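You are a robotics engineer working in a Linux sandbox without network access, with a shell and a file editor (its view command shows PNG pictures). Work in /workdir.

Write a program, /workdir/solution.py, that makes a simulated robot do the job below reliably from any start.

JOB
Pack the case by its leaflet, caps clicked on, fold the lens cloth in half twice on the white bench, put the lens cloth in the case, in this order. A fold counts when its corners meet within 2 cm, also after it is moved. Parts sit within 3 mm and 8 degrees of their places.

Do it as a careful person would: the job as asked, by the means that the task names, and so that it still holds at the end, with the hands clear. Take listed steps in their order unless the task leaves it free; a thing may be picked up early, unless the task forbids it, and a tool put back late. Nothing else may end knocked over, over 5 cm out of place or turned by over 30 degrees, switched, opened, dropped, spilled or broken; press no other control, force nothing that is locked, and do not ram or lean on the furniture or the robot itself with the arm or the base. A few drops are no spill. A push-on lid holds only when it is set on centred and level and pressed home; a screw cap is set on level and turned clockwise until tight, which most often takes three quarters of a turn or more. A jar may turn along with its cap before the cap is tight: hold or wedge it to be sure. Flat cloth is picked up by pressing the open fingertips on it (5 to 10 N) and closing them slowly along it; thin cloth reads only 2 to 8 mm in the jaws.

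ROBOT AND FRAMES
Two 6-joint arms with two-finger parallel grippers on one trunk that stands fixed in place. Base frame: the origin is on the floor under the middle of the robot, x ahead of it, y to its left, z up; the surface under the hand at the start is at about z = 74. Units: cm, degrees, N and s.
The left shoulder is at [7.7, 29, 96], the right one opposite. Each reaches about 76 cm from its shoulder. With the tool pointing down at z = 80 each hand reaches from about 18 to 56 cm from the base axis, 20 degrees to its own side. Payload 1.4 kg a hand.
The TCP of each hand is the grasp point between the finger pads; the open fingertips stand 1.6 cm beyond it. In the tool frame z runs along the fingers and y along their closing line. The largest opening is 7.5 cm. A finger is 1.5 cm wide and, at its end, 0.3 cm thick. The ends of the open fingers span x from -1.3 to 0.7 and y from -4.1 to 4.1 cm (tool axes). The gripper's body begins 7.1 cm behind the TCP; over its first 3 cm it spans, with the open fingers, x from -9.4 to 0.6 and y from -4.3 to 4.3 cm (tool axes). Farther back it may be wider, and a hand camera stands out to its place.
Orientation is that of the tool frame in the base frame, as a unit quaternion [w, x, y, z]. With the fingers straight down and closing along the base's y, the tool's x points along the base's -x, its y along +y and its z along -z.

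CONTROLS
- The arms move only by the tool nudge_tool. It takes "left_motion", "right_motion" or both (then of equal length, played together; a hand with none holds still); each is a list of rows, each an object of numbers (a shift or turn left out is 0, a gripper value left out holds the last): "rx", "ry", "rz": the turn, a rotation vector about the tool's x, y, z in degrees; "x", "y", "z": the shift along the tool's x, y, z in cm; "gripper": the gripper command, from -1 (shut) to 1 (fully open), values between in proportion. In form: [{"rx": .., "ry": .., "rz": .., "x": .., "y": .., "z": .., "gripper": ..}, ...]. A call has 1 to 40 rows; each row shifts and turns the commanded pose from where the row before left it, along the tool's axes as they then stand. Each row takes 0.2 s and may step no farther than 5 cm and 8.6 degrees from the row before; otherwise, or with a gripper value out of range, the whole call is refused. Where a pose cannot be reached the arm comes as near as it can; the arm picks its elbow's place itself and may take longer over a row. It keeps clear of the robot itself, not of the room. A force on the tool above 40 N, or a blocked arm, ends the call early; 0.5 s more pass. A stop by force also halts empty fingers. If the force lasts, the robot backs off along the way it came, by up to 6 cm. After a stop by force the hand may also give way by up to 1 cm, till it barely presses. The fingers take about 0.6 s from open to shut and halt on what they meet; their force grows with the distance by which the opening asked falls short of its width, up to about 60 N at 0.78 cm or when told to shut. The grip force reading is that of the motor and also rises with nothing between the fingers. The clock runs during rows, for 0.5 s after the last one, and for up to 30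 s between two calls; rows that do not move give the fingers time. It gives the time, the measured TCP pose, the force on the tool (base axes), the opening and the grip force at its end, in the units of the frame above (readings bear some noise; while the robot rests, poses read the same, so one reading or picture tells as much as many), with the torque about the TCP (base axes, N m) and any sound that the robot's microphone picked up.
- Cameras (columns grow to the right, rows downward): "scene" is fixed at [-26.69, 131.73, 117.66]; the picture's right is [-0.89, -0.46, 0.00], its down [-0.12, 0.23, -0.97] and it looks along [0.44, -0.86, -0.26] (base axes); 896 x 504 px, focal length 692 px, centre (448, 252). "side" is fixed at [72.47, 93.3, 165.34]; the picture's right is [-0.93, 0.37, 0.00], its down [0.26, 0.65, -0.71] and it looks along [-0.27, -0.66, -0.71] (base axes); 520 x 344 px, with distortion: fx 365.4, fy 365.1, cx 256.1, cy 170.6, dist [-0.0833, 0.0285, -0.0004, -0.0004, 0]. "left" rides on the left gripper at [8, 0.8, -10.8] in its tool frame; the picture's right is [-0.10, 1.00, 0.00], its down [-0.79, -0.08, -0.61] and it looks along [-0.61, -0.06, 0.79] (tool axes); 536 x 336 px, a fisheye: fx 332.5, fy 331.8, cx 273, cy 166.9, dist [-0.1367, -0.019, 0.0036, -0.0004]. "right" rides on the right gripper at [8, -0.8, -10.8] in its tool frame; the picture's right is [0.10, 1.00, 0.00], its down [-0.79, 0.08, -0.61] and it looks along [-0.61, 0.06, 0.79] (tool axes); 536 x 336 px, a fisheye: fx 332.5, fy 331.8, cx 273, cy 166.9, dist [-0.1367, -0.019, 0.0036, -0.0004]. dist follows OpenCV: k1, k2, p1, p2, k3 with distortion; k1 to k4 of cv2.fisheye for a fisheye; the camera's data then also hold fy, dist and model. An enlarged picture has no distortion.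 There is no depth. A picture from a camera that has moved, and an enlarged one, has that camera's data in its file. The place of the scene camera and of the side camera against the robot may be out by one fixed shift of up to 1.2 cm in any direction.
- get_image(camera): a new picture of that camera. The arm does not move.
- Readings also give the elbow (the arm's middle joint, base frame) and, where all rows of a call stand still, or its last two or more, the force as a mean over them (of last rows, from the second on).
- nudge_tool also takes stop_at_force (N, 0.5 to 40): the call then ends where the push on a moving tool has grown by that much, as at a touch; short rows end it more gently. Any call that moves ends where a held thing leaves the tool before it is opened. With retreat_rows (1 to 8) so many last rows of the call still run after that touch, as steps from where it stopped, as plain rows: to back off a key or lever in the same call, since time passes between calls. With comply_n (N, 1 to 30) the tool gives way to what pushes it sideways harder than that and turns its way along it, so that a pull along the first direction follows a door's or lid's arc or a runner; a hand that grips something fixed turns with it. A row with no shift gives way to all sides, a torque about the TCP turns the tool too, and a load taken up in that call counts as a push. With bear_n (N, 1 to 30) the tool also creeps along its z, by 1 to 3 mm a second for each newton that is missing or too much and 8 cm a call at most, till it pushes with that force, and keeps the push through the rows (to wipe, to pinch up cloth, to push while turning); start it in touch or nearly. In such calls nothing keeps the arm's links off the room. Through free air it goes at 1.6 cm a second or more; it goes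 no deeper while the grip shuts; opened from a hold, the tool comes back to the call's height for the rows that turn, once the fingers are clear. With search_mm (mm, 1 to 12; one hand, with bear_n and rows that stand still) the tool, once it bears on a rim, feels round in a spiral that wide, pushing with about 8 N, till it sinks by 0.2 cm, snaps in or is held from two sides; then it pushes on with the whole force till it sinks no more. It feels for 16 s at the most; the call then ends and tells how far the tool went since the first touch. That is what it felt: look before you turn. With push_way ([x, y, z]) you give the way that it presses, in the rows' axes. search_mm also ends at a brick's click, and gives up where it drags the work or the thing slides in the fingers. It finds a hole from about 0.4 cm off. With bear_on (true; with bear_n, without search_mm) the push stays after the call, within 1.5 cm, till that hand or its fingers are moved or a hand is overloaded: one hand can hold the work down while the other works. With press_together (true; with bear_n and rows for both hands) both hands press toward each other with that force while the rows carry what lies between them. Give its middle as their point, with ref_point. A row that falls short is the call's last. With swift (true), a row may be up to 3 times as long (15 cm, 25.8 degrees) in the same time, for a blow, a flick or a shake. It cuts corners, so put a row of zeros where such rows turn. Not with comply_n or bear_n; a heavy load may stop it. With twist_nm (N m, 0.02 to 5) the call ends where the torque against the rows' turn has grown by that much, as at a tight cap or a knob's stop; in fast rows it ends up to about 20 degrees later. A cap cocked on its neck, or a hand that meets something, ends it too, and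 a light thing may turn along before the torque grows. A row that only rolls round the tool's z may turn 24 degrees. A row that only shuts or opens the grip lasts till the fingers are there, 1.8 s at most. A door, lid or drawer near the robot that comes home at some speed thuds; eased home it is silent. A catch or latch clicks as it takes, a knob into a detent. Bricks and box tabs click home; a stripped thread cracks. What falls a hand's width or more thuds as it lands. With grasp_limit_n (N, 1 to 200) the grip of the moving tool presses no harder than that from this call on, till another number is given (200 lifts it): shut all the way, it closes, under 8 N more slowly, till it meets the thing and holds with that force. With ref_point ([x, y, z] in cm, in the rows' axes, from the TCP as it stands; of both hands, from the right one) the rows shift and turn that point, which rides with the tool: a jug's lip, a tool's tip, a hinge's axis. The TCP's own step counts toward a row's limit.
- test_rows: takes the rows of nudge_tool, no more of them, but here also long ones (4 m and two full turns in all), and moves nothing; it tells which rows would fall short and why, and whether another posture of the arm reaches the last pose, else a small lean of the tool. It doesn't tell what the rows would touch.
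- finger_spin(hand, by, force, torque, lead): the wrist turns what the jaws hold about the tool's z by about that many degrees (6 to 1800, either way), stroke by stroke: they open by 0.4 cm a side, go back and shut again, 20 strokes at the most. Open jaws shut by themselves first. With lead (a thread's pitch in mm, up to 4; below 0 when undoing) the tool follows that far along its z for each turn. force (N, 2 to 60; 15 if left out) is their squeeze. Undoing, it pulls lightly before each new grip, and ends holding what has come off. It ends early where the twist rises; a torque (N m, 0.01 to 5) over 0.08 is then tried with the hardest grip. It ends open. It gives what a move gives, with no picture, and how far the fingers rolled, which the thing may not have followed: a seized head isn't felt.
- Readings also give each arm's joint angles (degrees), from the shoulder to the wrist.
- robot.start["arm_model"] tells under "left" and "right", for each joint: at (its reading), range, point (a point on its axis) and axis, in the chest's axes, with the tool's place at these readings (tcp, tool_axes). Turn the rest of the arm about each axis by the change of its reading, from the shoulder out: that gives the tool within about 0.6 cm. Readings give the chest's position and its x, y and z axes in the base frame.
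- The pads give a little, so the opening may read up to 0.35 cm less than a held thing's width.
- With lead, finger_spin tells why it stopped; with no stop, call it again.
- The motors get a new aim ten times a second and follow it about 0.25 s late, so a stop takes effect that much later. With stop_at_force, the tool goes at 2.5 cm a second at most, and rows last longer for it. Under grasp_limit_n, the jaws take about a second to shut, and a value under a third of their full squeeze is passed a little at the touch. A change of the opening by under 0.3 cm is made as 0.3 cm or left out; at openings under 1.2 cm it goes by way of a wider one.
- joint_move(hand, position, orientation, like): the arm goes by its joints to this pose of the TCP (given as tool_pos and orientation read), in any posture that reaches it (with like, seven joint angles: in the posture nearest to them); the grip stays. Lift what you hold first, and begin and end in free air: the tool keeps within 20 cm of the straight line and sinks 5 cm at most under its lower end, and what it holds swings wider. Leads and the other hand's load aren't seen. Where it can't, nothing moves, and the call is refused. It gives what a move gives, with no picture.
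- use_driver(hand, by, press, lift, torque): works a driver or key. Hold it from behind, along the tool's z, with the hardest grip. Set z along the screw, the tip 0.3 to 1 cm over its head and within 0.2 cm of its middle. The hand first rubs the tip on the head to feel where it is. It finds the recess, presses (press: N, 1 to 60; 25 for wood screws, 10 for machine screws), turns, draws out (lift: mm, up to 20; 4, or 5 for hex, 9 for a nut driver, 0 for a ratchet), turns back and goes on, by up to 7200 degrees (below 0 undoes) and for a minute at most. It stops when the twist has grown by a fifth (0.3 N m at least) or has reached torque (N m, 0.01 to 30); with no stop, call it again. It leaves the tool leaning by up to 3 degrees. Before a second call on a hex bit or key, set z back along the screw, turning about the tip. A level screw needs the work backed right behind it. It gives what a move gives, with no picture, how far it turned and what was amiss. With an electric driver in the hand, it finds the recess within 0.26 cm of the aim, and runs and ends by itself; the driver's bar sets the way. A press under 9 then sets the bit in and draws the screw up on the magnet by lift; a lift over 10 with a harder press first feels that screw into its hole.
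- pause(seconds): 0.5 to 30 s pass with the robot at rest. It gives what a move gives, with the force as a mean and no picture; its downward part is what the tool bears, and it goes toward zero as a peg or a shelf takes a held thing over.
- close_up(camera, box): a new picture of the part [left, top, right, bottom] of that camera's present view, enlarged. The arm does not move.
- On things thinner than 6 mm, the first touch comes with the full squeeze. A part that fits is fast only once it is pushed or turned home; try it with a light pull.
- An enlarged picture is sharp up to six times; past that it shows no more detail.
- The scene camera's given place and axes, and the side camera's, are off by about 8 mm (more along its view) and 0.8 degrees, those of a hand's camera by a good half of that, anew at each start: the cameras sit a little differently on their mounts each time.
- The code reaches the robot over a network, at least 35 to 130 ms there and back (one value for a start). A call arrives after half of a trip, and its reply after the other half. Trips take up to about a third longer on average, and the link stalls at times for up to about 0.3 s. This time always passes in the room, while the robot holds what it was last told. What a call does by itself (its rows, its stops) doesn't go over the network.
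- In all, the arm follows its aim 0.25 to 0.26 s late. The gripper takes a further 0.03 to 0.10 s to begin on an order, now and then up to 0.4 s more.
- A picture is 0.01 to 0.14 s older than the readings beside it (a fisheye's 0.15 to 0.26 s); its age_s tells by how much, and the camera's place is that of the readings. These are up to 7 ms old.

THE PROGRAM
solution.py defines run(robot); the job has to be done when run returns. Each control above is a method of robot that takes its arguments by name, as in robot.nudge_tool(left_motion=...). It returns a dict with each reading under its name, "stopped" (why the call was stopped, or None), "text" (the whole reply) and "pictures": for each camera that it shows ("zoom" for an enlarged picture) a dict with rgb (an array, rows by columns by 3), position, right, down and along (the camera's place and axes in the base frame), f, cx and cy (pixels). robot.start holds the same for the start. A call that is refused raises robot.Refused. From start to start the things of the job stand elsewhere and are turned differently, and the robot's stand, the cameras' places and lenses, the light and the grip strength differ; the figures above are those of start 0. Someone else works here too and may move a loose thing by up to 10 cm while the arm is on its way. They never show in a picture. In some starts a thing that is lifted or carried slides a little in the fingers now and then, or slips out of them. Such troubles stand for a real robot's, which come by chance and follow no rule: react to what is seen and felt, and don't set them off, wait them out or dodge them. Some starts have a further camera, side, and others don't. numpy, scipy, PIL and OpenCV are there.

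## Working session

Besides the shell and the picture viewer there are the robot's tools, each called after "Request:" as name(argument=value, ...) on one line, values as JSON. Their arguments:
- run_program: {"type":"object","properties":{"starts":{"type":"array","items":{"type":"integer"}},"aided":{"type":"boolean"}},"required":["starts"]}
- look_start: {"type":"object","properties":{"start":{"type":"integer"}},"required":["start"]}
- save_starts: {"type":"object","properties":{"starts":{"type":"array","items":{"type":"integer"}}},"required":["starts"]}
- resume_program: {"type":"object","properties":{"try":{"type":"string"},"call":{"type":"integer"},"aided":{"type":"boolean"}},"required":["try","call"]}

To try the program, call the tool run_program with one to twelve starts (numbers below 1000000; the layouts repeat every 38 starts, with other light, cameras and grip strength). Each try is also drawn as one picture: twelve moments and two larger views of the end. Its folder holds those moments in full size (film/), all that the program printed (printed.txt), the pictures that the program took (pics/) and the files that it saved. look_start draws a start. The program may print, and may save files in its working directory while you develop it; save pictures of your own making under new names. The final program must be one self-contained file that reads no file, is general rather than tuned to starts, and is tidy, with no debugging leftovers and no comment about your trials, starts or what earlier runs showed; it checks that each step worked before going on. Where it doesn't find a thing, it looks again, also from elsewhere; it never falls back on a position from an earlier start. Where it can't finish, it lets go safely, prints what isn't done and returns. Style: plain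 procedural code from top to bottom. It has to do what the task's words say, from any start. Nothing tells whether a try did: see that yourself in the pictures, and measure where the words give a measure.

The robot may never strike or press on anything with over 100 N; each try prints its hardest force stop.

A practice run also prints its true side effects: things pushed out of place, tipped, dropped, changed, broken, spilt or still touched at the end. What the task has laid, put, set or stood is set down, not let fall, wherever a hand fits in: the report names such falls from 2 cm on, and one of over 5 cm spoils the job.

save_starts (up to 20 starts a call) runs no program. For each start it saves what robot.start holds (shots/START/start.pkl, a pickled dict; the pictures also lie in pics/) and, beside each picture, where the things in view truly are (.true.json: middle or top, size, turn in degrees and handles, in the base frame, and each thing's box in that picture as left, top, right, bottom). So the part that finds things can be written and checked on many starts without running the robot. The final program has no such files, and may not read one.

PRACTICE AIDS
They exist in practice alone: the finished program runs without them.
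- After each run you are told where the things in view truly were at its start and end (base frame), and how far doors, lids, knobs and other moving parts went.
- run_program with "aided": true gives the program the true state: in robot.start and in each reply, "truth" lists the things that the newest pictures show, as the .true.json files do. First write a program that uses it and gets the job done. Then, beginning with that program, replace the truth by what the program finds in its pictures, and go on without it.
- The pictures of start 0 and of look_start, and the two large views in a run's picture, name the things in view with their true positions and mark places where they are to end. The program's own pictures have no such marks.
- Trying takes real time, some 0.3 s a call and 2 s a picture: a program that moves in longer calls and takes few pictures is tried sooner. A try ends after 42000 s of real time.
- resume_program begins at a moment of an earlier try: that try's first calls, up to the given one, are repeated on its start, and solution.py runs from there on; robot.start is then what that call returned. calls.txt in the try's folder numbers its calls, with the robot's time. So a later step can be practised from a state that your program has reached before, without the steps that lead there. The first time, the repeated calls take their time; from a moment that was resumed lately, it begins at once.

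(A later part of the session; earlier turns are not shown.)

```bash
cd /workdir/dev; cat p2.py p4.py
```

```text
# ---------------------------------------------------------------- pictures

def make_view(hand, picture, white=None):
    """A hand camera's picture in bench-white units, with its optics and the arm's state."""
    rgb = picture['rgb'].astype(np.float32)
    if white is None:
        top = rgb.max(2)
        pale = (rgb.min(2) > .6 * top) & (top > 40)
        white = np.median(rgb[pale & (top >= np.percentile(top[pale], 60))], 0) if pale.any() else np.full(3, 160.)
    axes = Rotation.from_matrix(np.array([picture['right'], picture['down'], picture['along']]).T).as_matrix()
    view = {'hand': hand, 'image': rgb / np.float32(white), 'white': white, 'q': read_joints(hand),
            'steer': steering(hand, read_joints(hand)), 'opening': opening(hand),
            'given': inv(read_pose(hand)) @ pose(axes, picture['position']),
            'f': np.array([picture['f'], picture.get('fy', picture['f'])]),
            'centre': np.array([picture['cx'], picture['cy']]),
            'dist': picture['dist'] if picture.get('model') == 'fisheye' else None}
    place_view(view)
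    return view


def place_view(view):
    """Sets the view's tool and camera pose by the present calibration."""
    view['tool'] = forward(view['hand'], view['q'] + joint_error(view['hand'], view['steer']))
    view['camera'] = view['tool'] @ W['mount'][view['hand']] @ view['given']


def lens(view, angle):
    if view['dist'] is None:
        return np.tan(np.minimum(angle, 1.45))
    k, t = view['dist'], np.minimum(angle, 1.2)
    t2 = t * t
    return t * (1 + t2 * (k[0] + t2 * (k[1] + t2 * (k[2] + t2 * k[3]))))


def project(view, points):
    v = apply(inv(view['camera']), points)
    r = np.hypot(v[..., 0], v[..., 1]) + 1e-9
    return view['centre'] + view['f'] * v[..., :2] * (lens(view, np.arctan2(r, v[..., 2])) / r)[..., None]


def rays(view, pixels):
    n = (pixels - view['centre']) / view['f']
    table = np.linspace(0, 1.2, 600)
    angle = np.interp(norm(n), lens(view, table), table)[..., None]
    return np.concatenate([unit(n) * np.sin(angle), np.cos(angle)], -1) @ view['camera'][:3, :3].T


def in_picture(view, pixels):
    h, w = view['image'].shape[:2]
    ok = (pixels[..., 0] > 3) & (pixels[..., 0] < w - 4) & (pixels[..., 1] > 3) & (pixels[..., 1] < h - 4)
    return ok if view['dist'] is None else ok & (norm((pixels - view['centre']) / view['f']) < .83)


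def sample(image, pixels):
    """The image's values at an array of pixels of any shape."""
    flat = pixels.reshape(-1, 2).astype(np.float32)
    grid = np.pad(flat, ((0, 1024 - len(flat) % 1024), (0, 0))).reshape(-1, 1024, 2)
    values = cv2.remap(image, grid[..., 0], grid[..., 1], cv2.INTER_LINEAR, borderMode=cv2.BORDER_REPLICATE)
    return values.reshape((-1,) + image.shape[2:])[:len(flat)].reshape(pixels.shape[:-1] + image.shape[2:])


def likeness(seen, colour, spread=.09):
    """How well seen colours match a colour, from 0 to 1, allowing for shade."""
    colour = np.asarray(colour, np.float32)
    shade = np.clip((seen * colour).sum(-1) / (colour * colour).sum(-1), .5, 1.25)[..., None]
    return np.exp(-.5 * ((seen / shade - colour) ** 2).sum(-1) / spread ** 2 / 2)


# ---------------------------------------------------------------- what the cameras should see

def hit_convex(origin, directions, planes):
    """Distance along each ray to a convex body given by its planes (normal, offset)."""
    slope = directions @ planes[:, :3].T
    t = -(planes[:, :3] @ origin + planes[:, 3]) / np.where(abs(slope) < 1e-9, 1e-9, slope)
    enter, leave = np.where(slope < 0, t, 0).max(-1), np.where(slope >= 0, t, np.inf).min(-1)
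    return np.where(enter < leave, enter, np.inf)


def box_planes(low, high):
    return np.c_[np.vstack([np.eye(3), -np.eye(3)]), np.r_[-np.array(high), low]]


def hit_case(origin, directions):
    """Distance to the case and the colour there, for rays in the case's frame."""
    t = hit_convex(origin, directions, box_planes([*-CASE_HALF, 0], [*CASE_HALF, CASE_RIM]))
    rim, divider, top, floor = (origin[:2] + directions[:, :2] * (z - origin[2]) / (directions[:, 2:] - 1e-9)
                                for z in (CASE_RIM, DIVIDER, FOAM_TOP, CASE_FLOOR))
    foam = ((abs(rim) < FOAM_MIDDLE + FOAM_HALF).all(1) & (divider[:, 1] > FOAM_MIDDLE[1] - FOAM_HALF[1])
            & (abs(top - FOAM_MIDDLE) < FOAM_HALF).all(1))
    colour = np.where(foam[:, None], COLOUR['foam'], COLOUR['blue'])
    level = np.where(foam, FOAM_TOP, np.nan)
    for x, y, r in POCKET.values():
        inside = foam & (norm(top - [x, y]) < r)
        colour[inside & (norm(floor - [x, y]) < r)] = COLOUR['blue']
        level[inside] = CASE_FLOOR
    return np.where(np.isnan(level), t, (level - origin[2]) / (directions[:, 2] - 1e-9)), colour


def bands(name):
    """Each band of a round part as the line a * radius + b * height = c, with (a, b) pointing out."""
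    step = unit(np.diff(SHAPE[name], axis=0))
    a, b = step[:, 0], -step[:, 1]
    return a, b, a * SHAPE[name][:-1, 1] + b * SHAPE[name][:-1, 0]


def band_colours(name):
    return np.array([COLOUR[p[2]] for p in PROFILE[name][1:]]) * (.6 + .4 * np.maximum(bands(name)[1], 0))[:, None]


def hit_part(name, origin, directions):
    """Distance to a round part and the colour there, for rays in the part's frame."""
    (a, b, c), shape = bands(name), SHAPE[name]
    A, B, C = (directions[:, :2] ** 2).sum(1)[:, None], directions[:, :2] @ origin[:2, None], origin[:2] @ origin[:2]
    u, v = c - b * origin[2], -b * directions[:, 2:]
    square = a * a * (B * B - A * C) - 2 * B * u * v + A * u * u + C * v * v
    t = (u * v - a * a * B - a * np.sqrt(abs(square))) / (a * a * A - v * v + 1e-15)
    at = np.stack([origin[2] + t * directions[:, 2:], np.sqrt(abs(A * t * t + 2 * B * t + C))], -1) - shape[:-1]
    step = np.diff(shape, axis=0)
    along = (at * step).sum(-1) / (step * step).sum(-1)
    on = (square >= 0) & (t > 0) & (along >= 0) & (along <= 1) & (abs(at[..., 1] * a + at[..., 0] * b) < 1e-3)
    t = np.where(on, t, np.inf)
    return t.min(1), band_colours(name)[t.argmin(1)]


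def hidden_by_hand(view, directions, distance=np.inf):
    """Which rays meet the fingers or the palm, taken a little larger than they are, before the distance."""
    if 'hulls' not in view:
        view['hulls'] = [box_planes([-9.5, -7, -12], [1, 7, -6])]
        for s in (1, -1):
            corners = [[x, s * (view['opening'] / 2 + y), z] for z, xs, ys in
                       ((1.8, (.9, -1), (-.1, .5)), (-7.3, (1, -9.6), (-.1, 2.9))) for x in xs for y in ys]
            view['hulls'].append(ConvexHull(corners).equations)
    origin, local = apply(inv(view['tool']), view['camera'][:3, 3]), directions @ view['tool'][:3, :3]
    return np.min([hit_convex(origin, local, planes) for planes in view['hulls']], 0) < distance


def expect(view, pixels, scene):
    """For each pixel the index of the thing seen (-1 bench, -2 unknown) and its colour."""
    directions, origin = rays(view, pixels), view['camera'][:3, 3]
    nearest, index, colour = np.full(len(pixels), np.inf), np.full(len(pixels), -1), np.ones((len(pixels), 3))
    for i, (name, T) in enumerate(scene.items()):
        o, d = apply(inv(T), origin), directions @ T[:3, :3]
        near = np.flatnonzero(norm(np.cross(d, o - [0, 0, 3])) < (20 if name == 'case' else 6.5))
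        if len(near):
            t, c = hit_case(o, d[near]) if name == 'case' else hit_part(name, o, d[near])
            closer = t < nearest[near]
            nearest[near[closer]], index[near[closer]], colour[near[closer]] = t[closer], i, c[closer]
    index[hidden_by_hand(view, directions, nearest) | ~in_picture(view, pixels)] = -2
    return index, colour


def line_points(a, b, spacing):
    """Points along a line, each with its direction."""
    a, b = np.array(a, float), np.array(b, float)
    n = max(1, round(norm(b - a) / spacing))
    return np.c_[a + np.outer((np.arange(n) + .5) / n, b - a), np.tile(unit(b - a), (n, 1))]


def ring_points(x, y, z, r, spacing):
    t = np.linspace(0, 2 * np.pi, max(8, round(2 * np.pi * r / spacing)), endpoint=False)
    return np.c_[x + r * np.cos(t), y + r * np.sin(t), z + 0 * t, -np.sin(t), np.cos(t), 0 * t]


def model_edges(name, eye):
    """Points and directions of all edges that a thing may show to an eye, in the thing's frame."""
    edges = []
    if name == 'case':
        square = np.array([[1, -1], [1, 1], [-1, 1], [-1, -1]])
        outer, inner = CASE_HALF * square, FOAM_MIDDLE + FOAM_HALF * square
        for corners, heights in ((outer, [CASE_RIM] * 4), (outer, [0] * 4), (inner, [FOAM_TOP] * 4),
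                                 (inner, [DIVIDER] + [CASE_RIM] * 3)):
            edges += [line_points([*corners[i - 1], z], [*corners[i], z], .5) for i, z in enumerate(heights)]
        edges += [ring_points(x, y, z, r, .3) for x, y, r in POCKET.values() for z in (FOAM_TOP, CASE_FLOOR)]
        return np.vstack(edges)
    shape = SHAPE[name]
    edges += [ring_points(0, 0, z, r, .15) for z, r in shape if r > 0]
    for low, high, a, b, c in zip(shape[:-1], shape[1:], *bands(name)):
        if a * norm(eye[:2]) > abs(c - b * eye[2]):
            for s in (1, -1):
                t = np.arctan2(eye[1], eye[0]) + s * np.arccos((c - b * eye[2]) / (a * norm(eye[:2])))
                edges.append(line_points(*([r * np.cos(t), r * np.sin(t), z] for z, r in (low, high)), .15))
    return np.vstack(edges)


# ---------------------------------------------------------------- fitting things to pictures

def measure_edges(view, name, scene, reach):
    """Seeks the thing's visible edges within reach (cm) of where they should be.

    Gives each edge point's miss (cm), how that changes with the thing's pose, and whether an edge was seen.
    """
    T, eye = scene[name], view['camera'][:3, 3]
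    edges = model_edges(name, apply(inv(T), eye))
    pixels = project(view, apply(T, edges[:, :3]))
    across = unit(project(view, apply(T, edges[:, :3] + .01 * edges[:, 3:])) - pixels)[:, ::-1] * [1, -1]
    scale = view['f'][0] / norm(apply(T, edges[:, :3]) - eye)
    probes = pixels + np.array([-2.5, -.15, .15, 2.5])[:, None, None] * across
    index, colour = expect(view, probes.reshape(-1, 2), scene)
    index, colour = index.reshape(4, -1), colour.reshape(4, -1, 3)
    keep = ((index > -2).all(0) & (index[1:3] == list(scene).index(name)).any(0) & (norm(colour[1] - colour[2]) > .1)
            & (norm(colour[0] - colour[1]) < .15) & (norm(colour[2] - colour[3]) < .15))
    if not keep.any():
        return np.zeros(0), np.zeros((0, 6)), np.zeros(0, bool)
    points, pixels, across, scale = edges[keep, :3], pixels[keep], across[keep], scale[keep]
    before, after = colour[1, keep, None], colour[2, keep, None]
    span = np.clip(reach * np.median(scale), 2.5, 60)
    s = np.arange(-span - 2.5, span + 2.6, .5)
    line, along = pixels[:, None] + s[:, None] * across[:, None], across[:, None, ::-1] * [1, -1]
    strip = cv2.GaussianBlur(sum(sample(view['image'], line + k * along) for k in (-1.2, 0, 1.2)) / 3, (5, 1), 1)
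    contrast, slope = after - before, strip[:, 7:-3] - strip[:, 3:-7]
    # Where the two sides differ only by shade or gloss, either may be the brighter one.
    sure = (norm(unit(after) - unit(before)) > .1) | (abs(np.log(norm(after) / norm(before))) > 1)
    rise = np.where(sure, (slope * unit(contrast - .75 * contrast.mean(-1, keepdims=True))).sum(-1), norm(slope))
    merit, s = rise, s[5:-5]
    if span > 5:
        wrong = ((strip[:, :-10] - before) ** 2).sum(-1) + ((strip[:, 10:] - after) ** 2).sum(-1)
        cap = np.where(sure, .4 * norm(contrast), .1)
        merit = (np.minimum(rise, cap) + .05 * rise) * np.exp(-wrong * sure / .4 - .5 * (s / span) ** 2)
    rows, best = np.arange(len(points)), np.clip(merit.argmax(1), 1, len(s) - 2)
    left, peak, right = rise[rows, best - 1], rise[rows, best], rise[rows, best + 1]
    miss = s[best] + .5 * np.clip(.5 * (left - right) / np.minimum(left - 2 * peak + right, -1e-6), -1, 1)
    change = np.stack([((project(view, apply(T @ twist(d), points)) - pixels) * across).sum(1) / .01
                       for d in .01 * np.eye(6)], 1)
    return miss / scale, change / scale[:, None], peak > .025 + .05 * (norm(contrast) * sure)[:, 0]


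def fit(views, name, guess, spread, reaches):
    """Moves a thing from the guess, within the spread of its six coordinates, till its edges match the views.

    Gives the pose, the share and the number of edge points that match, and the weight matrix of the pose.
    """
    scene, prior = {**W['scene'], name: guess}, np.diag(np.array(spread, float) ** -2)
    for reach in reaches:
        miss, change, seen = (np.concatenate(m) for m in zip(*(measure_edges(v, name, scene, reach) for v in views)))
        noise, drift, step = .02 + .12 * reach, between(guess, scene[name]), np.zeros(6)
        for power in (1, 1, 1, 2, 2, 2):
            weight = seen / (1 + ((miss - change @ step) / (2 * noise)) ** 2) ** power / noise ** 2 / 8
            information = change.T @ (change * weight[:, None])
            step = np.linalg.solve(information + prior, change.T @ (weight * miss) - prior @ drift)
        scene[name] = scene[name] @ twist(step)
    matched = (seen & (abs(miss - change @ step) < .1)).sum()
    return scene[name], matched / max(len(miss), 1), matched, information


# ---------------------------------------------------------------- finding things

FINGERTIPS = np.array([[.6, 3.98, 1.5], [.6, -3.98, 1.5]])
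ON_BENCH = np.array([1.5, 1.5, .001, .001, .001, .001])     # how far the six coordinates of a standing part may be off
ANY_CASE = np.array([5, 5, 2, 5, 5, 8])
SAME_CASE = np.array([.2, .2, .15, .35, .35, .35])


def look(hand):
    view = make_view(hand, W['robot'].get_image(camera=hand)['pictures'][hand])
    W['last view'][hand] = view
    return view


def close_look(view, middle, radius):
    """An enlarged picture of a ball around the middle, taken from where the view was taken."""
    h, w = view['image'].shape[:2]
    half = min(view['f'][0] * radius / norm(middle - view['camera'][:3, 3]), h / 2 - 1)
    u, v = np.clip(project(view, middle), half, [w - half, h - half])
    box = [int(u - half), int(v - half), int(u + half), int(v + half)]
    return make_view(view['hand'], W['robot'].close_up(camera=view['hand'], box=box)['pictures']['zoom'], view['white'])


def usable(view, pixels):
    """Which pixels show the room rather than the hand."""
    if 'free' not in view:
        h, w = view['image'].shape[:2]
        grid = np.mgrid[1:h + 2:3, 1:w + 2:3][::-1].transpose(1, 2, 0).astype(float)
        view['free'] = ~hidden_by_hand(view, rays(view, grid))
    cell = np.clip(pixels // 3, 0, np.array(view['free'].shape[::-1]) - 1).astype(int)
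    return in_picture(view, pixels) & view['free'][cell[..., 1], cell[..., 0]]


def grid_points(xs, ys, z=BENCH):
    x, y = np.meshgrid(xs, ys, indexing='ij')
    return np.stack([x.ravel(), y.ravel(), np.full(x.size, z)], 1)


def search_case(view):
    """The place and turn at which the bay, the foam and the bench around them match best."""
    bay = grid_points(np.linspace(-8, 8, 4), np.linspace(-14, 1, 4), CASE_FLOOR)
    foam = grid_points([-8.7, -3.1, 3.1, 8.5], [4.3, 9.6, 15], FOAM_TOP)
    around = np.array([[x, y, 0] for x in (-12, 0, 12) for y in (-19, -7, 7, 19) if x or abs(y) > 9])
    colours = np.array([COLOUR['blue']] * len(bay) + [COLOUR['foam']] * len(foam) + [(1, 1, 1)] * len(around))
    places, best = grid_points(np.arange(32, 82, 1.2), np.arange(-55, 35, 1.2)), []
    for yaw in range(-30, 31, 10):
        pixels = project(view, places[:, None] + np.vstack([bay, foam, around]) @ rot([0, 0, yaw]).T)
        score = ((likeness(sample(view['image'], pixels), colours) - .4) * usable(view, pixels)).sum(1)
        best.append((score.max() - abs(yaw) / 20, pose(rot([0, 0, yaw]), places[score.argmax()])))
    return max(best, key=lambda entry: entry[0])[1]


def see_case(view):
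    """The case as this view shows it, with the weight matrix of that pose; None if it is not seen well."""
    for attempt in range(2):
        if attempt or 'case' in W['scene']:
            guess = search_case(view) if attempt else W['scene']['case']
            T, share, count, information = fit([view], 'case', guess, ANY_CASE, (3, 3, 2, 1, .5, .3, .15, .15))
            if share > .55 and count > 90:
                return T, information
    return None


def align(view):
    """Takes out what is left of the arm's error in this view, by the case's edges."""
    T, share, count, _ = fit([view], 'case', W['scene']['case'], SAME_CASE, (.8, .4, .2, .15))
    if share > .5 and count > 40:
        correction = W['scene']['case'] @ inv(T)
        view['tool'], view['camera'] = correction @ view['tool'], correction @ view['camera']


def see_fingertips(views):
    """Pixels of the two open fingertips: the ends of what stays dark in all of a hand's views."""
    bright = cv2.GaussianBlur(np.max([np.minimum(v['image'].max(2), .8) for v in views], 0), (0, 0), .6)
    dark = cv2.resize(bright, None, fx=4, fy=4, interpolation=cv2.INTER_CUBIC) < .55
    labels = cv2.connectedComponents(dark.astype(np.uint8))[1]
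    tips = []
    for tip in FINGERTIPS:
        u, v = (4 * project(views[0], apply(views[0]['tool'], tip + [0, tip[1] / 5, -3.5]))).astype(int)
        left = max(u - 200, 0)
        near = labels[v - 40:v + 40, left:u + 200]
        rows, columns = np.nonzero(labels[:, left:u + 200] == np.bincount(near[near > 0], minlength=1).argmax())
        tips.append([(left + columns[rows < rows.min() + 6].mean() + .5) / 4 - .5, rows.min() / 4 - .5])
    return np.array(tips)


def calibrate(sightings, tips):
    """Finds the joints' errors, the cameras' mounts and the case's place that best explain the sightings."""
    prior = np.r_[np.tile([.5, .8, 1, 4, 2.5, 2.5, 2, 1.2, .8, .6, .4, .6, .4, .4, .4], 2), 50, 50, 30]
    roots = [np.linalg.cholesky(np.linalg.inv(np.linalg.inv(information + 1e-6 * np.eye(6))
                                              + np.diag([.08] * 3 + [.2] * 3) ** 2)).T for _, _, information in sightings]
    first, home = W['scene']['case'], joints_for('left', tool([32, 13, 96]))

    def misfits(x):
        groups = []
        for hand, part in zip(SIDE, x[:30].reshape(2, 15)):
            W['offset'][hand], W['drift'][hand], W['mount'][hand] = part[:6], part[6:9], twist(part[9:])
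            near_home = forward(hand, home + part[:6])[:3, 3] + part[6:9] - forward(hand, home)[:3, 3]
            groups.append(np.r_[near_home / .6, 0, 0, 0])
        W['scene']['case'] = first @ twist(np.r_[x[30:32], 0, 0, 0, x[32]])
        for (view, seen, _), root in zip(sightings, roots):
            place_view(view)
            groups.append(root @ between(seen, inv(view['camera']) @ W['scene']['case']))
        for view, pixels in tips:
            place_view(view)
            groups.append(np.r_[(project(view, apply(view['tool'], FINGERTIPS)) - pixels).ravel() / 1.5, 0, 0])
        return np.array(groups)

    x = np.zeros(33)
    for turn in range(7 if tips else 3):
        r = misfits(x)
        J = np.stack([(misfits(x + d) - r) / .01 for d in .01 * np.eye(33)], -1).reshape(-1, 33)
        weight = np.repeat(1 / (1 + (turn > 1) * (r * r).sum(1) / 25), 6)
        x = x - np.linalg.solve(J.T @ (J * weight[:, None]) + np.diag(prior ** -2), J.T @ (weight * r.ravel()) + x / prior ** 2)
    return norm(misfits(x))


def part_score(view, name, places):
    """How much the view looks like the part standing at each place, and how much of it is in sight there."""
    shape, (a, b, _), colours = SHAPE[name], bands(name), band_colours(name)
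    eye = view['camera'][:3, 3] - places - [0, 0, shape[:, 0].max() / 2]
    toward, (up, out) = unit(eye * [1, 1, 0]), (unit(eye)[:, 2:], norm(unit(eye)[:, :2])[:, None])
    aside = toward[:, [1, 0, 2]] * [-1, 1, 1]

    def spots(z, r, angle):
        return (places[:, None] + (r * np.cos(angle))[..., None] * toward[:, None]
                + (r * np.sin(angle))[..., None] * aside[:, None] + z[..., None] * [0, 0, 1])

    z, r = (shape[1:] + shape[:-1]).T / 2
    area = norm(np.diff(shape, axis=0)) * r
    band = np.repeat(np.flatnonzero((area > .06 * area.sum()) & (a > -.5)), 3)
    angle = np.resize([-1, 0, 1], len(band)) * np.where(a[band] > .5, .8, 2.1)
    pixels = project(view, spots(z[band], r[band], angle))
    weight = area[band] * np.maximum(a[band] * np.cos(angle) * out + b[band] * up, 0) * np.where(a[band] > .5, 1, 1.8)
    free = weight * usable(view, pixels)
    inside = (likeness(sample(view['image'], pixels), colours[band]) * free).sum(1) / (free.sum(1) + 1e-6)

    angle = np.arange(12) * np.pi / 6 + np.pi / 12
    rise, wide = -np.cos(angle) * out, np.hypot(np.cos(angle) * up, np.sin(angle))
    outer = (rise[..., None] * shape[:, 0] + wide[..., None] * shape[:, 1]).argmax(-1)
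    rim = spots(shape[outer, 0], shape[outer, 1], np.arctan2(np.sin(angle), np.cos(angle) * up))
    normal = spots(rise, wide, np.arctan2(np.sin(angle), np.cos(angle) * up)) - places[:, None]
    pixels = project(view, rim + np.array([-.3, .3])[:, None, None, None] * normal)
    step = np.minimum(norm(np.diff(sample(view['image'], pixels), axis=0)[0]) / .25, 1)
    seen = usable(view, pixels).all(0)
    outline = (step * seen).sum(1) / (seen.sum(1) + 1e-6)
    return inside * outline, free.sum(1) / weight.sum(1) * seen.mean(1) * np.minimum(1, 35 / norm(eye)) ** 2


def combined_score(views, name, places):
    total, sight = np.zeros(len(places)), np.zeros(len(places))
    for view in views:
        near = usable(view, project(view, places + [0, 0, 1.5])) & (norm(places - view['camera'][:3, 3]) < 55)
        if near.any():
            score, share = part_score(view, name, places[near])
            total[near] += score * share
            sight[near] += share
    return total / (sight + .1)


def bench_places(middle=None, radius=None):
    """Places where a loose part could stand: around the case, or within a radius of a point."""
    case = W['scene']['case']
    places = apply(case, grid_points(np.arange(-32, 13, .4), np.arange(-40, 45, .4), 0))
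    free = (abs(apply(inv(case), places)[:, :2]) > CASE_HALF + 1).any(1) & (places[:, 0] > 14)
    return places[free if middle is None else free & (norm(places[:, :2] - middle[:2]) < radius)]


def find_parts(views, names, places):
    """Puts those of the parts into the scene that the views show standing at one of the places."""
    for name in names:
        W['scene'].pop(name, None)
    scores = {name: combined_score(views, name, places) for name in names}
    while scores and len(places):
        for other, T in W['scene'].items():
            for name in scores if other in SHAPE else ():
                scores[name][norm(places[:, :2] - T[:2, 3]) < SHAPE[other][0, 1] + SHAPE[name][0, 1] - .3] = 0
        name = max(scores, key=lambda n: scores[n].max())
        score = scores.pop(name)
        if score.max() > .3:
            W['scene'][name] = fit(views, name, shift(*places[score.argmax()]), ON_BENCH, (.5, .3, .15))[0]


def best_view(hands, targets, need):
    """The hand and pose that show most of what is still needed at the target points, and what they show of each."""
    best, middle = (0, None, None, None), np.average(targets, axis=0, weights=need + 1e-6)
    spots = [np.r_[middle[:2] + (x, y), z] for x in (-20, -10, 0, 10) for y in range(-30, 31, 10) for z in (92, 100)]
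    poses = np.array([tool(p, yaw, pitch) for p in spots for yaw in range(-90, 91, 30) for pitch in (-35, -20, -5, 10)])
    for hand in hands:
        view = W['open view'][hand]
        fine = poses[(joint_room(hand, poses) > 4) & (poses[:, 1, 3] * SIDE[hand] > -22)]
        cloud = placed_points(fine, hand_points(FULL_OPEN)[::3])
        fine = fine[(cloud[..., 2] > floor_under(cloud, 3) + 3).all(1)]
        if len(fine):
            local = np.einsum('nji,nkj->nki', fine[:, :3, :3], targets - fine[:, None, :3, 3])
            sight = (fine @ inv(view['tool']) @ view['camera'])[:, None, :3, 3] - targets
            worth = (usable(view, project(view, apply(view['tool'], local))) * np.minimum(1, 33 / norm(sight)) ** 2
                     * np.minimum(1, unit(sight)[..., 2] / .75) ** 2)
            i = (worth @ need).argmax()
            best = max(best, (worth[i] @ need, hand, fine[i], worth[i]), key=lambda entry: entry[0])
    if best[1] is None:
        raise Trouble('no hand can look at the place')
    return best[1:]


def use(hand):
    """Gets the other hand out of the way."""
    if W['active'] not in (None, hand):
        park(W['active'])
    W['active'] = hand


def survey():
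    """Looks over the bench, calibrates both arms on the case and finds the parts."""
    sightings, views = [], []

    def sight(hand, T):
        travel(hand, T, FULL_OPEN)
        view = W['open view'][hand] = look(hand)
        views.append(view)
        seen = see_case(view)
        if seen:
            W['scene'].setdefault('case', pose(rot([0, 0, np.degrees(seen[0][1, 0])]), [*seen[0][:2, 3], BENCH]))
            sightings.append((view, inv(view['camera']) @ seen[0], seen[1]))
            calibrate(sightings, [])
        return seen

    for hand in SIDE:
        anchor(hand, tool([28, 20 * SIDE[hand], 101]))
    park('left')
    for hand in ('right', 'left'):
        use(hand)
        s = SIDE[hand]
        for y, yaw in ((-22, 0), (-5, 30), (-38, -10)):
            if 'case' not in W['scene']:
                sight(hand, tool([31, y, 97], yaw, 3))
        if 'case' not in W['scene']:
            raise Trouble('the case is not in sight')
        case = W['scene']['case']
        for x, y, yaw, pitch in (((-18, -8, 15, 12), (-11, 9, 45, 20), (-10, 9, -20, 20), (-15, 6, 20, 33)) if s < 0 else
                                 ((-20, 22, -30, 12), (-12, 15, -70, 20), (-12, 15, -5, 20), (-15, 15, -30, 33))):
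            for T in (case @ tool([x - back, y, 14.5], yaw, pitch) for back in (0, 4, 8)):
                if joint_room(hand, T) > 3 and route(hand, tool_now(hand), T, FULL_OPEN):
                    sight(hand, T)
                    break
        targets = apply(case, grid_points(np.arange(-31, 9, 3), np.arange(-40, 41, 4), 2))
        targets = targets[(abs(apply(inv(case), targets)[:, :2]) > CASE_HALF).any(1)]
        need = np.where(s * (targets[:, 1] - case[1, 3]) > -10, 1.0, .2)
        for _ in range(3):
            _, T, worth = best_view([hand], targets, need)
            sight(hand, T)
            need = need * (1 - .8 * worth)
    calibrate(sightings, [(W['open view'][h], see_fingertips([v for v in views if v['hand'] == h])) for h in SIDE])
    for view in views:
        place_view(view)
        align(view)
    find_parts(views, list(SHAPE), bench_places())
    return views
```

```bash
cd /workdir/dev; cat p5.py p6.py x4.py zv.py; (time timeout 550 python3 mock.py 11) 2>&1 | tail -8; grep -v -e fit -e settle /tmp/mock/log.txt | tail -30
```

```text
# ---------------------------------------------------------------- packing

ORDER = ('loupe', 'tin', 'blower', 'brush', 'cleaner', 'swab tube', 'tin cap', 'swab cap', 'cleaner cap')
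# For each cap: the part it closes, the height of its seat on that part and the height of the neck's top.
CAP = {'tin cap': ('tin', 2.37, 3.2), 'swab cap': ('swab tube', 5.92, 6.86), 'cleaner cap': ('cleaner', 6.04, 7.04)}
# For each part: the radius where it is held, heights of the fingertips over its foot, and the squeeze (N).
HOLD = {'loupe': (1.8, (2.1,), 20), 'tin': (2.3, (1.55,), 20), 'blower': (2.25, (2.3, 3.0), 8),
        'brush': (1.1, (2.4, 3.2), 15), 'cleaner': (1.68, (3.0, 4.3), 20), 'swab tube': (1.28, (3.2, 4.5), 12),
        'tin cap': (2.4, (.25,), 12), 'swab cap': (1.39, (.3,), 12), 'cleaner cap': (1.44, (.6, 1.3), 12)}
PITCHES = (-10, 0, 10, 20, 28, 35, 41, 46, 50, 54)
YAWS = np.arange(-130, 131, 10)


def height_of(name):
    return SHAPE[name][:, 0].max()


def goal_of(name):
    """Where a part belongs."""
    if name in CAP:
        return W['scene'][CAP[name][0]] @ shift(z=CAP[name][1])
    return W['scene']['case'] @ shift(*POCKET[name][:2], CASE_FLOOR)


def hold_of(name, tip, pitch):
    """The tool's pose in the frame of a part that it holds with its fingertips at this height."""
    s, c = np.sin(np.radians(pitch)), np.cos(np.radians(pitch))
    return tool([-(.9 if name in CAP or name == 'tin' else .5) * s, 0, tip + 1.6 * c + .75 * abs(s)], 0, pitch)


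def hold_costs(hand, name, hold, places, spare):
    """For each place the cost of the best yaw at which the hand can hold the part there, and that yaw."""
    poses = np.array([shift(*p) for p in places])[:, None] @ np.array([twist([0, 0, 0, 0, 0, y]) @ hold for y in YAWS])
    room = np.minimum(joint_room(hand, poses), joint_room(hand, shift(z=4) @ poses) + 2)
    cost = np.where(room > 0, .6 * np.exp(-room / 3) + .001 * abs(joints_for(hand, poses)[..., 5]), np.inf)
    fine = np.isfinite(cost)
    if fine.any():
        cost[fine] += crowding(placed_points(poses[fine], hand_points(2 * HOLD[name][0] + spare)), [name])
    return cost.min(1), YAWS[cost.argmin(1)]


def plan_move(name, goal):
    """The hand, its hold, the yaws at both ends and the place to go to: the goal, or a stop on the way to it."""
    holds = [(hand, hold_of(name, tip, pitch), .05 * (hand != W['active']) + (pitch - 12) ** 2 / 5000)
             for hand in SIDE for tip in HOLD[name][1] for pitch in PITCHES]
    start, extra = W['scene'][name][:3, 3], np.array([h[2] for h in holds])

    def costs(places, spare):
        return np.array([hold_costs(hand, name, hold, places, spare) for hand, hold, _ in holds]).transpose(1, 0, 2)

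    (leave, leave_yaw), (arrive, arrive_yaw) = costs([start], 1.6)[..., 0], costs([goal[:3, 3]], .7)[..., 0]
    i = (leave + arrive + extra).argmin()
    excess = leave[i] + arrive[i] - leave.min() - arrive.min() if np.isfinite(leave[i] + arrive[i]) else np.inf
    if excess > .6:
        stops = apply(W['scene']['case'], grid_points(np.arange(-26, 7, 4), np.arange(-30, 27, 4), 0))
        stops = stops[(floor_under(stops, 5.5, [name]) == BENCH) & (norm(stops - start) > 2) & ~on_cloth(stops, 3)]
        pause, pause_yaw = costs(stops, 1.6)
        first, second = pause + (leave + extra)[:, None], pause + (arrive + extra)[:, None]
        k = (first.min(0) + second.min(0)).argmin()
        j, last = first[:, k].argmin(), second[:, k].argmin()
        if max(leave[j], pause[j, k]) + max(arrive[last], pause[last, k]) + .3 < leave[i] + arrive[i]:
            return holds[j][0], holds[j][1], leave_yaw[j], pause_yaw[j, k], shift(*stops[k])
    if not leave[i] + arrive[i] < 8:
        raise Trouble('no hand can bring the %s to its place' % name)
    W['dbg'] = leave[i], arrive[i], excess
    return holds[i][0], holds[i][1], leave_yaw[i], arrive_yaw[i], goal


def on_cloth(points, margin):
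    return np.zeros(len(points), bool)


IN_FINGERS = np.array([.3, .2, .3, 1.5, 5, .001])


def upright(T, yaw):
    return pose(rot([0, 0, yaw]), T[:3, 3])


def see_part(views, name, guess, spread, reaches=(.8, .5, .3, .15, .1)):
    """The part's pose in the views, or None if they do not show it near the guess."""
    T, share, count, _ = fit(views, name, guess, spread, reaches)
    return T if share > .45 and count > 15 else None


def look_at(hand, name):
    """A picture and a close look at a part."""
    view = look(hand)
    return [view, close_look(view, apply(W['scene'][name], [0, 0, height_of(name) / 2 - .5]), height_of(name) / 2 + 3)]


def find_again(names):
    """Seeks parts that are not where they were: first near there, then all over the bench."""
    middle = W['scene'][names[0]][:3, 3] if names[0] in W['scene'] else None
    views = []
    for places in ([bench_places(middle, 13)] if middle is not None else []) + [bench_places()]:
        targets = places[::37] + [0, 0, 2]
        need = np.ones(len(targets))
        for _ in range(3 if len(places) < 5000 else 6):
            hand, T, worth = best_view(SIDE, targets, need)
            use(hand)
            travel(hand, T, FULL_OPEN)
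            views.append(look(hand))
            align(views[-1])
            need = need * (1 - .8 * worth)
            find_parts(views, names, places)
            if all(name in W['scene'] for name in names):
                return
    raise Trouble('the %s is not to be found' % ' and the '.join(n for n in names if n not in W['scene']))


def holds(hand, name):
    return -.9 < opening(hand) - 2 * HOLD[name][0] < .7


def pick(hand, name, hold, yaw):
    """Takes a standing part. Gives its pose in the tool frame, or None if it was not where it had been."""
    width, planned = 2 * HOLD[name][0] + 2, W['scene'][name]
    back = np.clip((height_of(name) + 2.8 - hold[2, 3]) / -hold[2, 2], 4, 9)
    above = upright(planned, yaw) @ hold @ shift(z=-back)
    cloud = apply(above, hand_points(width))
    travel(hand, shift(z=max(0, (floor_under(cloud, 1.2) + 1.2 - cloud[:, 2]).max())) @ above, width)
    for rise, spread in ((1.0, .8), (0, .3)):
        seen = see_part(look_at(hand, name), name, W['scene'][name], [spread, spread, .15, .001, .001, .001])
        if seen is None or norm(seen[:3, 3] - planned[:3, 3]) > 1.5:
            return None
        W['scene'][name] = seen
        T = shift(z=rise) @ upright(seen, yaw) @ hold
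        if rise:
            travel(hand, T)
        else:
            glide(hand, T, .5)
        settle(hand, T, within=(.3, .3, .3, 3, 3, 5) if rise else (.12, .12, .12, 1.2, 1.2, 5))
    grip = inv(tool_now(hand)) @ upright(seen, yaw)
    grip[1, 3] = 0
    W['squeeze'][hand] = HOLD[name][2]
    set_fingers(hand, [0, 0])
    if holds(hand, name):
        glide(hand, shift(z=1.2) @ tool_now(hand), .4)
    if holds(hand, name):
        W['scene'][name] = tool_now(hand) @ grip
        views = look_at(hand, name)
        seen = see_part(views, name, W['scene'][name], IN_FINGERS, (.5, .3, .15, .1))
        return grip if seen is None else inv(views[0]['tool']) @ seen
    return None


def see_held(hand, name, grip, goal_from):
    """The held part's pose in the tool frame and its goal, both as the hand's camera sees them now."""
    W['scene'][name] = tool_now(hand) @ grip
    views, scene = look_at(hand, name), dict(W['scene'])
    held, share, _, _ = fit(views, name, scene[name], IN_FINGERS / 8, (.15, .1))
    if share < .75:
        slid, better, _, _ = fit(views, name, scene[name], IN_FINGERS * [1, .3, 2, .3, 1, 1], (1, .6, .3, .15, .1))
        if better > share + .1:
            held, share = slid, better
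    if share < .4:
        raise Trouble('the %s is not seen in the fingers' % name)
    W['scene'][name] = scene[name] = held
    case, share, _, _ = fit(views, 'case', scene['case'], SAME_CASE, (.8, .4, .2, .15))
    if share > .4:
        W['scene'] = {n: T if n == name else case @ inv(scene['case']) @ T for n, T in scene.items()}
    if name in CAP:
        base = CAP[name][0]
        seen = see_part(views, base, W['scene'][base], [.08, .08, .05, 1.5, 1.5, .001], (.4, .2, .15))
        W['scene'][base] = W['scene'][base] if seen is None else seen
    goal, W['scene'] = goal_from(name), scene
    return inv(views[0]['tool']) @ held, goal


def rise_over(hand, grip, goal):
    return (tool_now(hand) @ grip)[2, 3] - goal[2, 3]


def press(hand, grip, force):
    """Pushes the frame grip straight down with the force: each joint leads by its share of the load."""
    now = tool_now(hand)
    lever = np.degrees(jacobian(hand, joints_for(hand, now), shift(*(now @ grip)[:3, 3]))[2]) / 100
    lead = -force * lever / STIFFNESS
    start, end = joints_for(hand, W['command'][hand]), read_joints(hand) + W['sag'][hand] + lead + SLACK * np.tanh(lead)
    return send({hand: [start + (end - start) * k for k in (.34, .67, 1, 1)]})


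def insert(hand, name, grip, yaw):
    """Sets the held part into its pocket or onto its neck. Gives the grip and the goal as last seen."""
    entry = CAP[name][2] - CAP[name][1] if name in CAP else FOAM_TOP - CASE_FLOOR
    over = height_of(CAP[name][0]) - CAP[name][1] if name in CAP else entry
    travel(hand, shift(z=over + 1.2) @ upright(goal_of(name), yaw) @ inv(grip), load=(name, grip))
    for aside in ((0, 0), (0, 0), (.25, 0), (-.25, 0), (0, .25), (0, -.25), (.45, 0), (-.45, 0)):
        for rise in (entry + .45, entry + .3):
            grip, goal = see_held(hand, name, grip, goal_of)
            goal = upright(goal, yaw) @ shift(*aside)
            if rise_over(hand, grip, goal) > rise + .5:
                settle(hand, shift(z=over + .7) @ goal, grip, (.2, .2, .5, 2, 2, 6), 3)
                glide(hand, shift(z=rise) @ goal @ inv(grip), .5)
            settle(hand, shift(z=rise) @ goal, grip, (.07, .07, .2, 1.5, 1.5, 6))
        glide(hand, shift(z=-.3) @ goal @ inv(grip), .3)
        if name in CAP or rise_over(hand, grip, goal) < entry - .6:
            return grip, goal
        glide(hand, shift(z=entry + .6) @ goal @ inv(grip), .5)
    raise Trouble('the %s does not go in' % name)


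def click_on(hand, name, grip, goal):
    """Presses a held cap harder and harder till it snaps on."""
    W['squeeze'][hand] = 35
    set_fingers(hand, [0])
    see_held(hand, name, grip, goal_of)
    for force in range(4, 33, 4):
        if 'snap' in W['heard'] or not press(hand, grip, force):
            break
    press(hand, grip, 0)
    see_held(hand, name, grip, goal_of)
    return 'snap' in W['heard']


def let_go(hand, name):
    """Opens the fingers a little and lifts them off the part."""
    set_fingers(hand, [2 * HOLD[name][0] + .9] * 2)
    W['squeeze'][hand] = 200
    T = tool_now(hand)
    glide(hand, T @ shift(z=-np.clip((W['scene'][name][2, 3] + height_of(name) + 2.5 - T[2, 3]) / -T[2, 2], 4, 8)), 1)


def set_down(hand, name, grip, place):
    """Stands the held part on the bench."""
    travel(hand, shift(z=1.2) @ place @ inv(grip), load=(name, grip))
    grip, _ = see_held(hand, name, grip, lambda _: place)
    settle(hand, shift(z=.6) @ place, grip, (.5, .5, .3, 1.2, 1.2, 8))
    glide(hand, shift(z=-.3) @ place @ inv(grip), .3)
    W['scene'][name] = shift(*(tool_now(hand) @ grip)[:2, 3], BENCH)
    let_go(hand, name)


def pack(name):
    for attempt in range(6):
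        goal = goal_of(name)
        hand, hold, yaw, end_yaw, end = plan_move(name, goal)
        use(hand)
        grip = pick(hand, name, hold, yaw)
        if grip is None:
            let_go(hand, name)
            find_again([name])
            continue
        if end is not goal:
            set_down(hand, name, grip, upright(end, end_yaw))
            continue
        W['heard'] = ''
        grip, goal = insert(hand, name, grip, end_yaw)
        if name in CAP:
            click_on(hand, name, grip, goal)
        W['scene'][name] = goal_of(name)
        let_go(hand, name)
        look_at(hand, name)
        return
_press=press
def press(hand,grip,force):
    A=tool_now(hand)@grip;ok=_press(hand,grip,force);B=tool_now(hand)@grip;d=between(A,B)
    log('   press',force,A[:3,:3]@d[:3],A[:3,:3]@d[3:],'F',np.array(W['reply'][hand+'_wrist_force']),np.array(W['reply'][hand+'_moment']));return ok
def run(robot):
    begin(robot)
    try:
        survey()
        for name in ORDER: pack(name)
        park(W['active'])
    except Exception: log(traceback.format_exc());print('FAILED',traceback.format_exc()[-150:])
    dump()
"""python3 dev/zv.py H pattern... : rows of z*.png, one or more per run"""
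import sys,glob,cv2,numpy as np
H=int(sys.argv[1]);rows=[]
for pat in sys.argv[2:]:
    run,_,sel=pat.partition(':');fs=sorted(glob.glob(f'/workdir/runs/{run}/z*.png'));fs=[fs[int(i)] for i in sel.split(',')] if sel else fs
    rows.append([])
    for f in fs:
        im=cv2.imread(f);im=cv2.resize(im,None,fx=H/im.shape[0],fy=H/im.shape[0],interpolation=cv2.INTER_AREA)
        cv2.putText(im,f.split('/')[-1][:-4],(3,12),0,.45,(0,0,255),1)
        if sum(i.shape[1] for i in rows[-1])+im.shape[1]>1900: rows.append([])
        rows[-1].append(im)
w=max(sum(i.shape[1] for i in r) for r in rows if r)
cv2.imwrite('/workdir/v/a.png',np.vstack([np.pad(np.hstack(r),((0,0),(0,w-sum(i.shape[1] for i in r)),(0,0))) for r in rows if r]))
MOCK 11 done 75 calls 219 s sim 39 s real

real	0m40.093s
user	0m55.333s
sys	0m2.602s
front -29.96740984712043
look rect [50.18 21.49] [79.11 27.58 27.99] 4
cost 0.16668640173805582
   offsets left [-0.29 -0.02 -0.2 ]
   offsets right [-0.26  0.11 -0.24]
pinched [[39.4, 37.3, 74.1], [34.4, 9.7, 74.1], [62.2, 4.1, 74.1], [67.3, 31.7, 74.1]] open 1.0 top 74.2 gaps [28.5 28.  28.4 28.1]
   tips [50.55 33.63 74.01] [45.34  6.39 74.04] 0.2 0.2
2 [[39.4, 37.3, 74.1], [34.4, 9.7, 74.1], [62.2, 4.1, 74.1], [67.3, 31.7, 74.1]] open 1.0 top 74.2 gaps [28.5 28.  28.4 28.1]
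   tips [42.97 27.7  89.2 ] [42.98  0.27 89.17] 0.2 0.2
5 [[39.4, 37.3, 74.1], [34.4, 9.7, 74.1], [62.2, 4.1, 74.1], [67.3, 31.7, 74.1]] open 1.0 top 74.2 gaps [28.5 28.  28.4 28.1]
   tips [24.96 27.75 75.46] [24.99  0.23 75.42] 0.2 0.2
open [[39.4, 37.3, 74.1], [34.4, 9.7, 74.1], [62.2, 4.1, 74.1], [67.3, 31.7, 74.1]] open 1.0 top 74.2 gaps [28.5 28.  28.4 28.1]
   tips [21.88 27.8  81.19] [21.98  0.18 81.08] 2.0 2.0
look rect [50.05 21.51] [78.69 27.4  27.94] 4
cost 0.1576342594571506
   offsets left [-0.39  0.   -0.28]
   offsets right [-0.36  0.26 -0.47]
pinched [[39.4, 37.3, 74.1], [34.4, 9.7, 74.1], [62.2, 4.1, 74.1], [67.3, 31.7, 74.1]] open 1.0 top 74.2 gaps [28.5 28.  28.4 28.1]
   tips [50.56 33.64 74.01] [45.31  6.37 74.04] 0.2 0.2
2 [[39.4, 37.3, 74.1], [34.4, 9.7, 74.1], [62.2, 4.1, 74.1], [67.3, 31.7, 74.1]] open 1.0 top 74.2 gaps [28.5 28.  28.4 28.1]
   tips [42.95 27.71 89.17] [42.95  0.26 89.15] 0.2 0.2
5 [[39.4, 37.3, 74.1], [34.4, 9.7, 74.1], [62.2, 4.1, 74.1], [67.3, 31.7, 74.1]] open 1.0 top 74.2 gaps [28.5 28.  28.4 28.1]
   tips [24.96 27.76 75.46] [24.99  0.21 75.42] 0.2 0.2
open [[39.4, 37.3, 74.1], [34.4, 9.7, 74.1], [62.2, 4.1, 74.1], [67.3, 31.7, 74.1]] open 1.0 top 74.2 gaps [28.5 28.  28.4 28.1]
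   tips [21.88 27.82 81.19] [21.98  0.16 81.08] 2.0 2.0
end rect [50.02 21.5 ] [78.69 27.35 27.89] 4
end [[39.4, 37.3, 74.1], [34.4, 9.7, 74.1], [62.2, 4.1, 74.1], [67.3, 31.7, 74.1]] open 1.0 top 74.2 gaps [28.5 28.  28.4 28.1]
```

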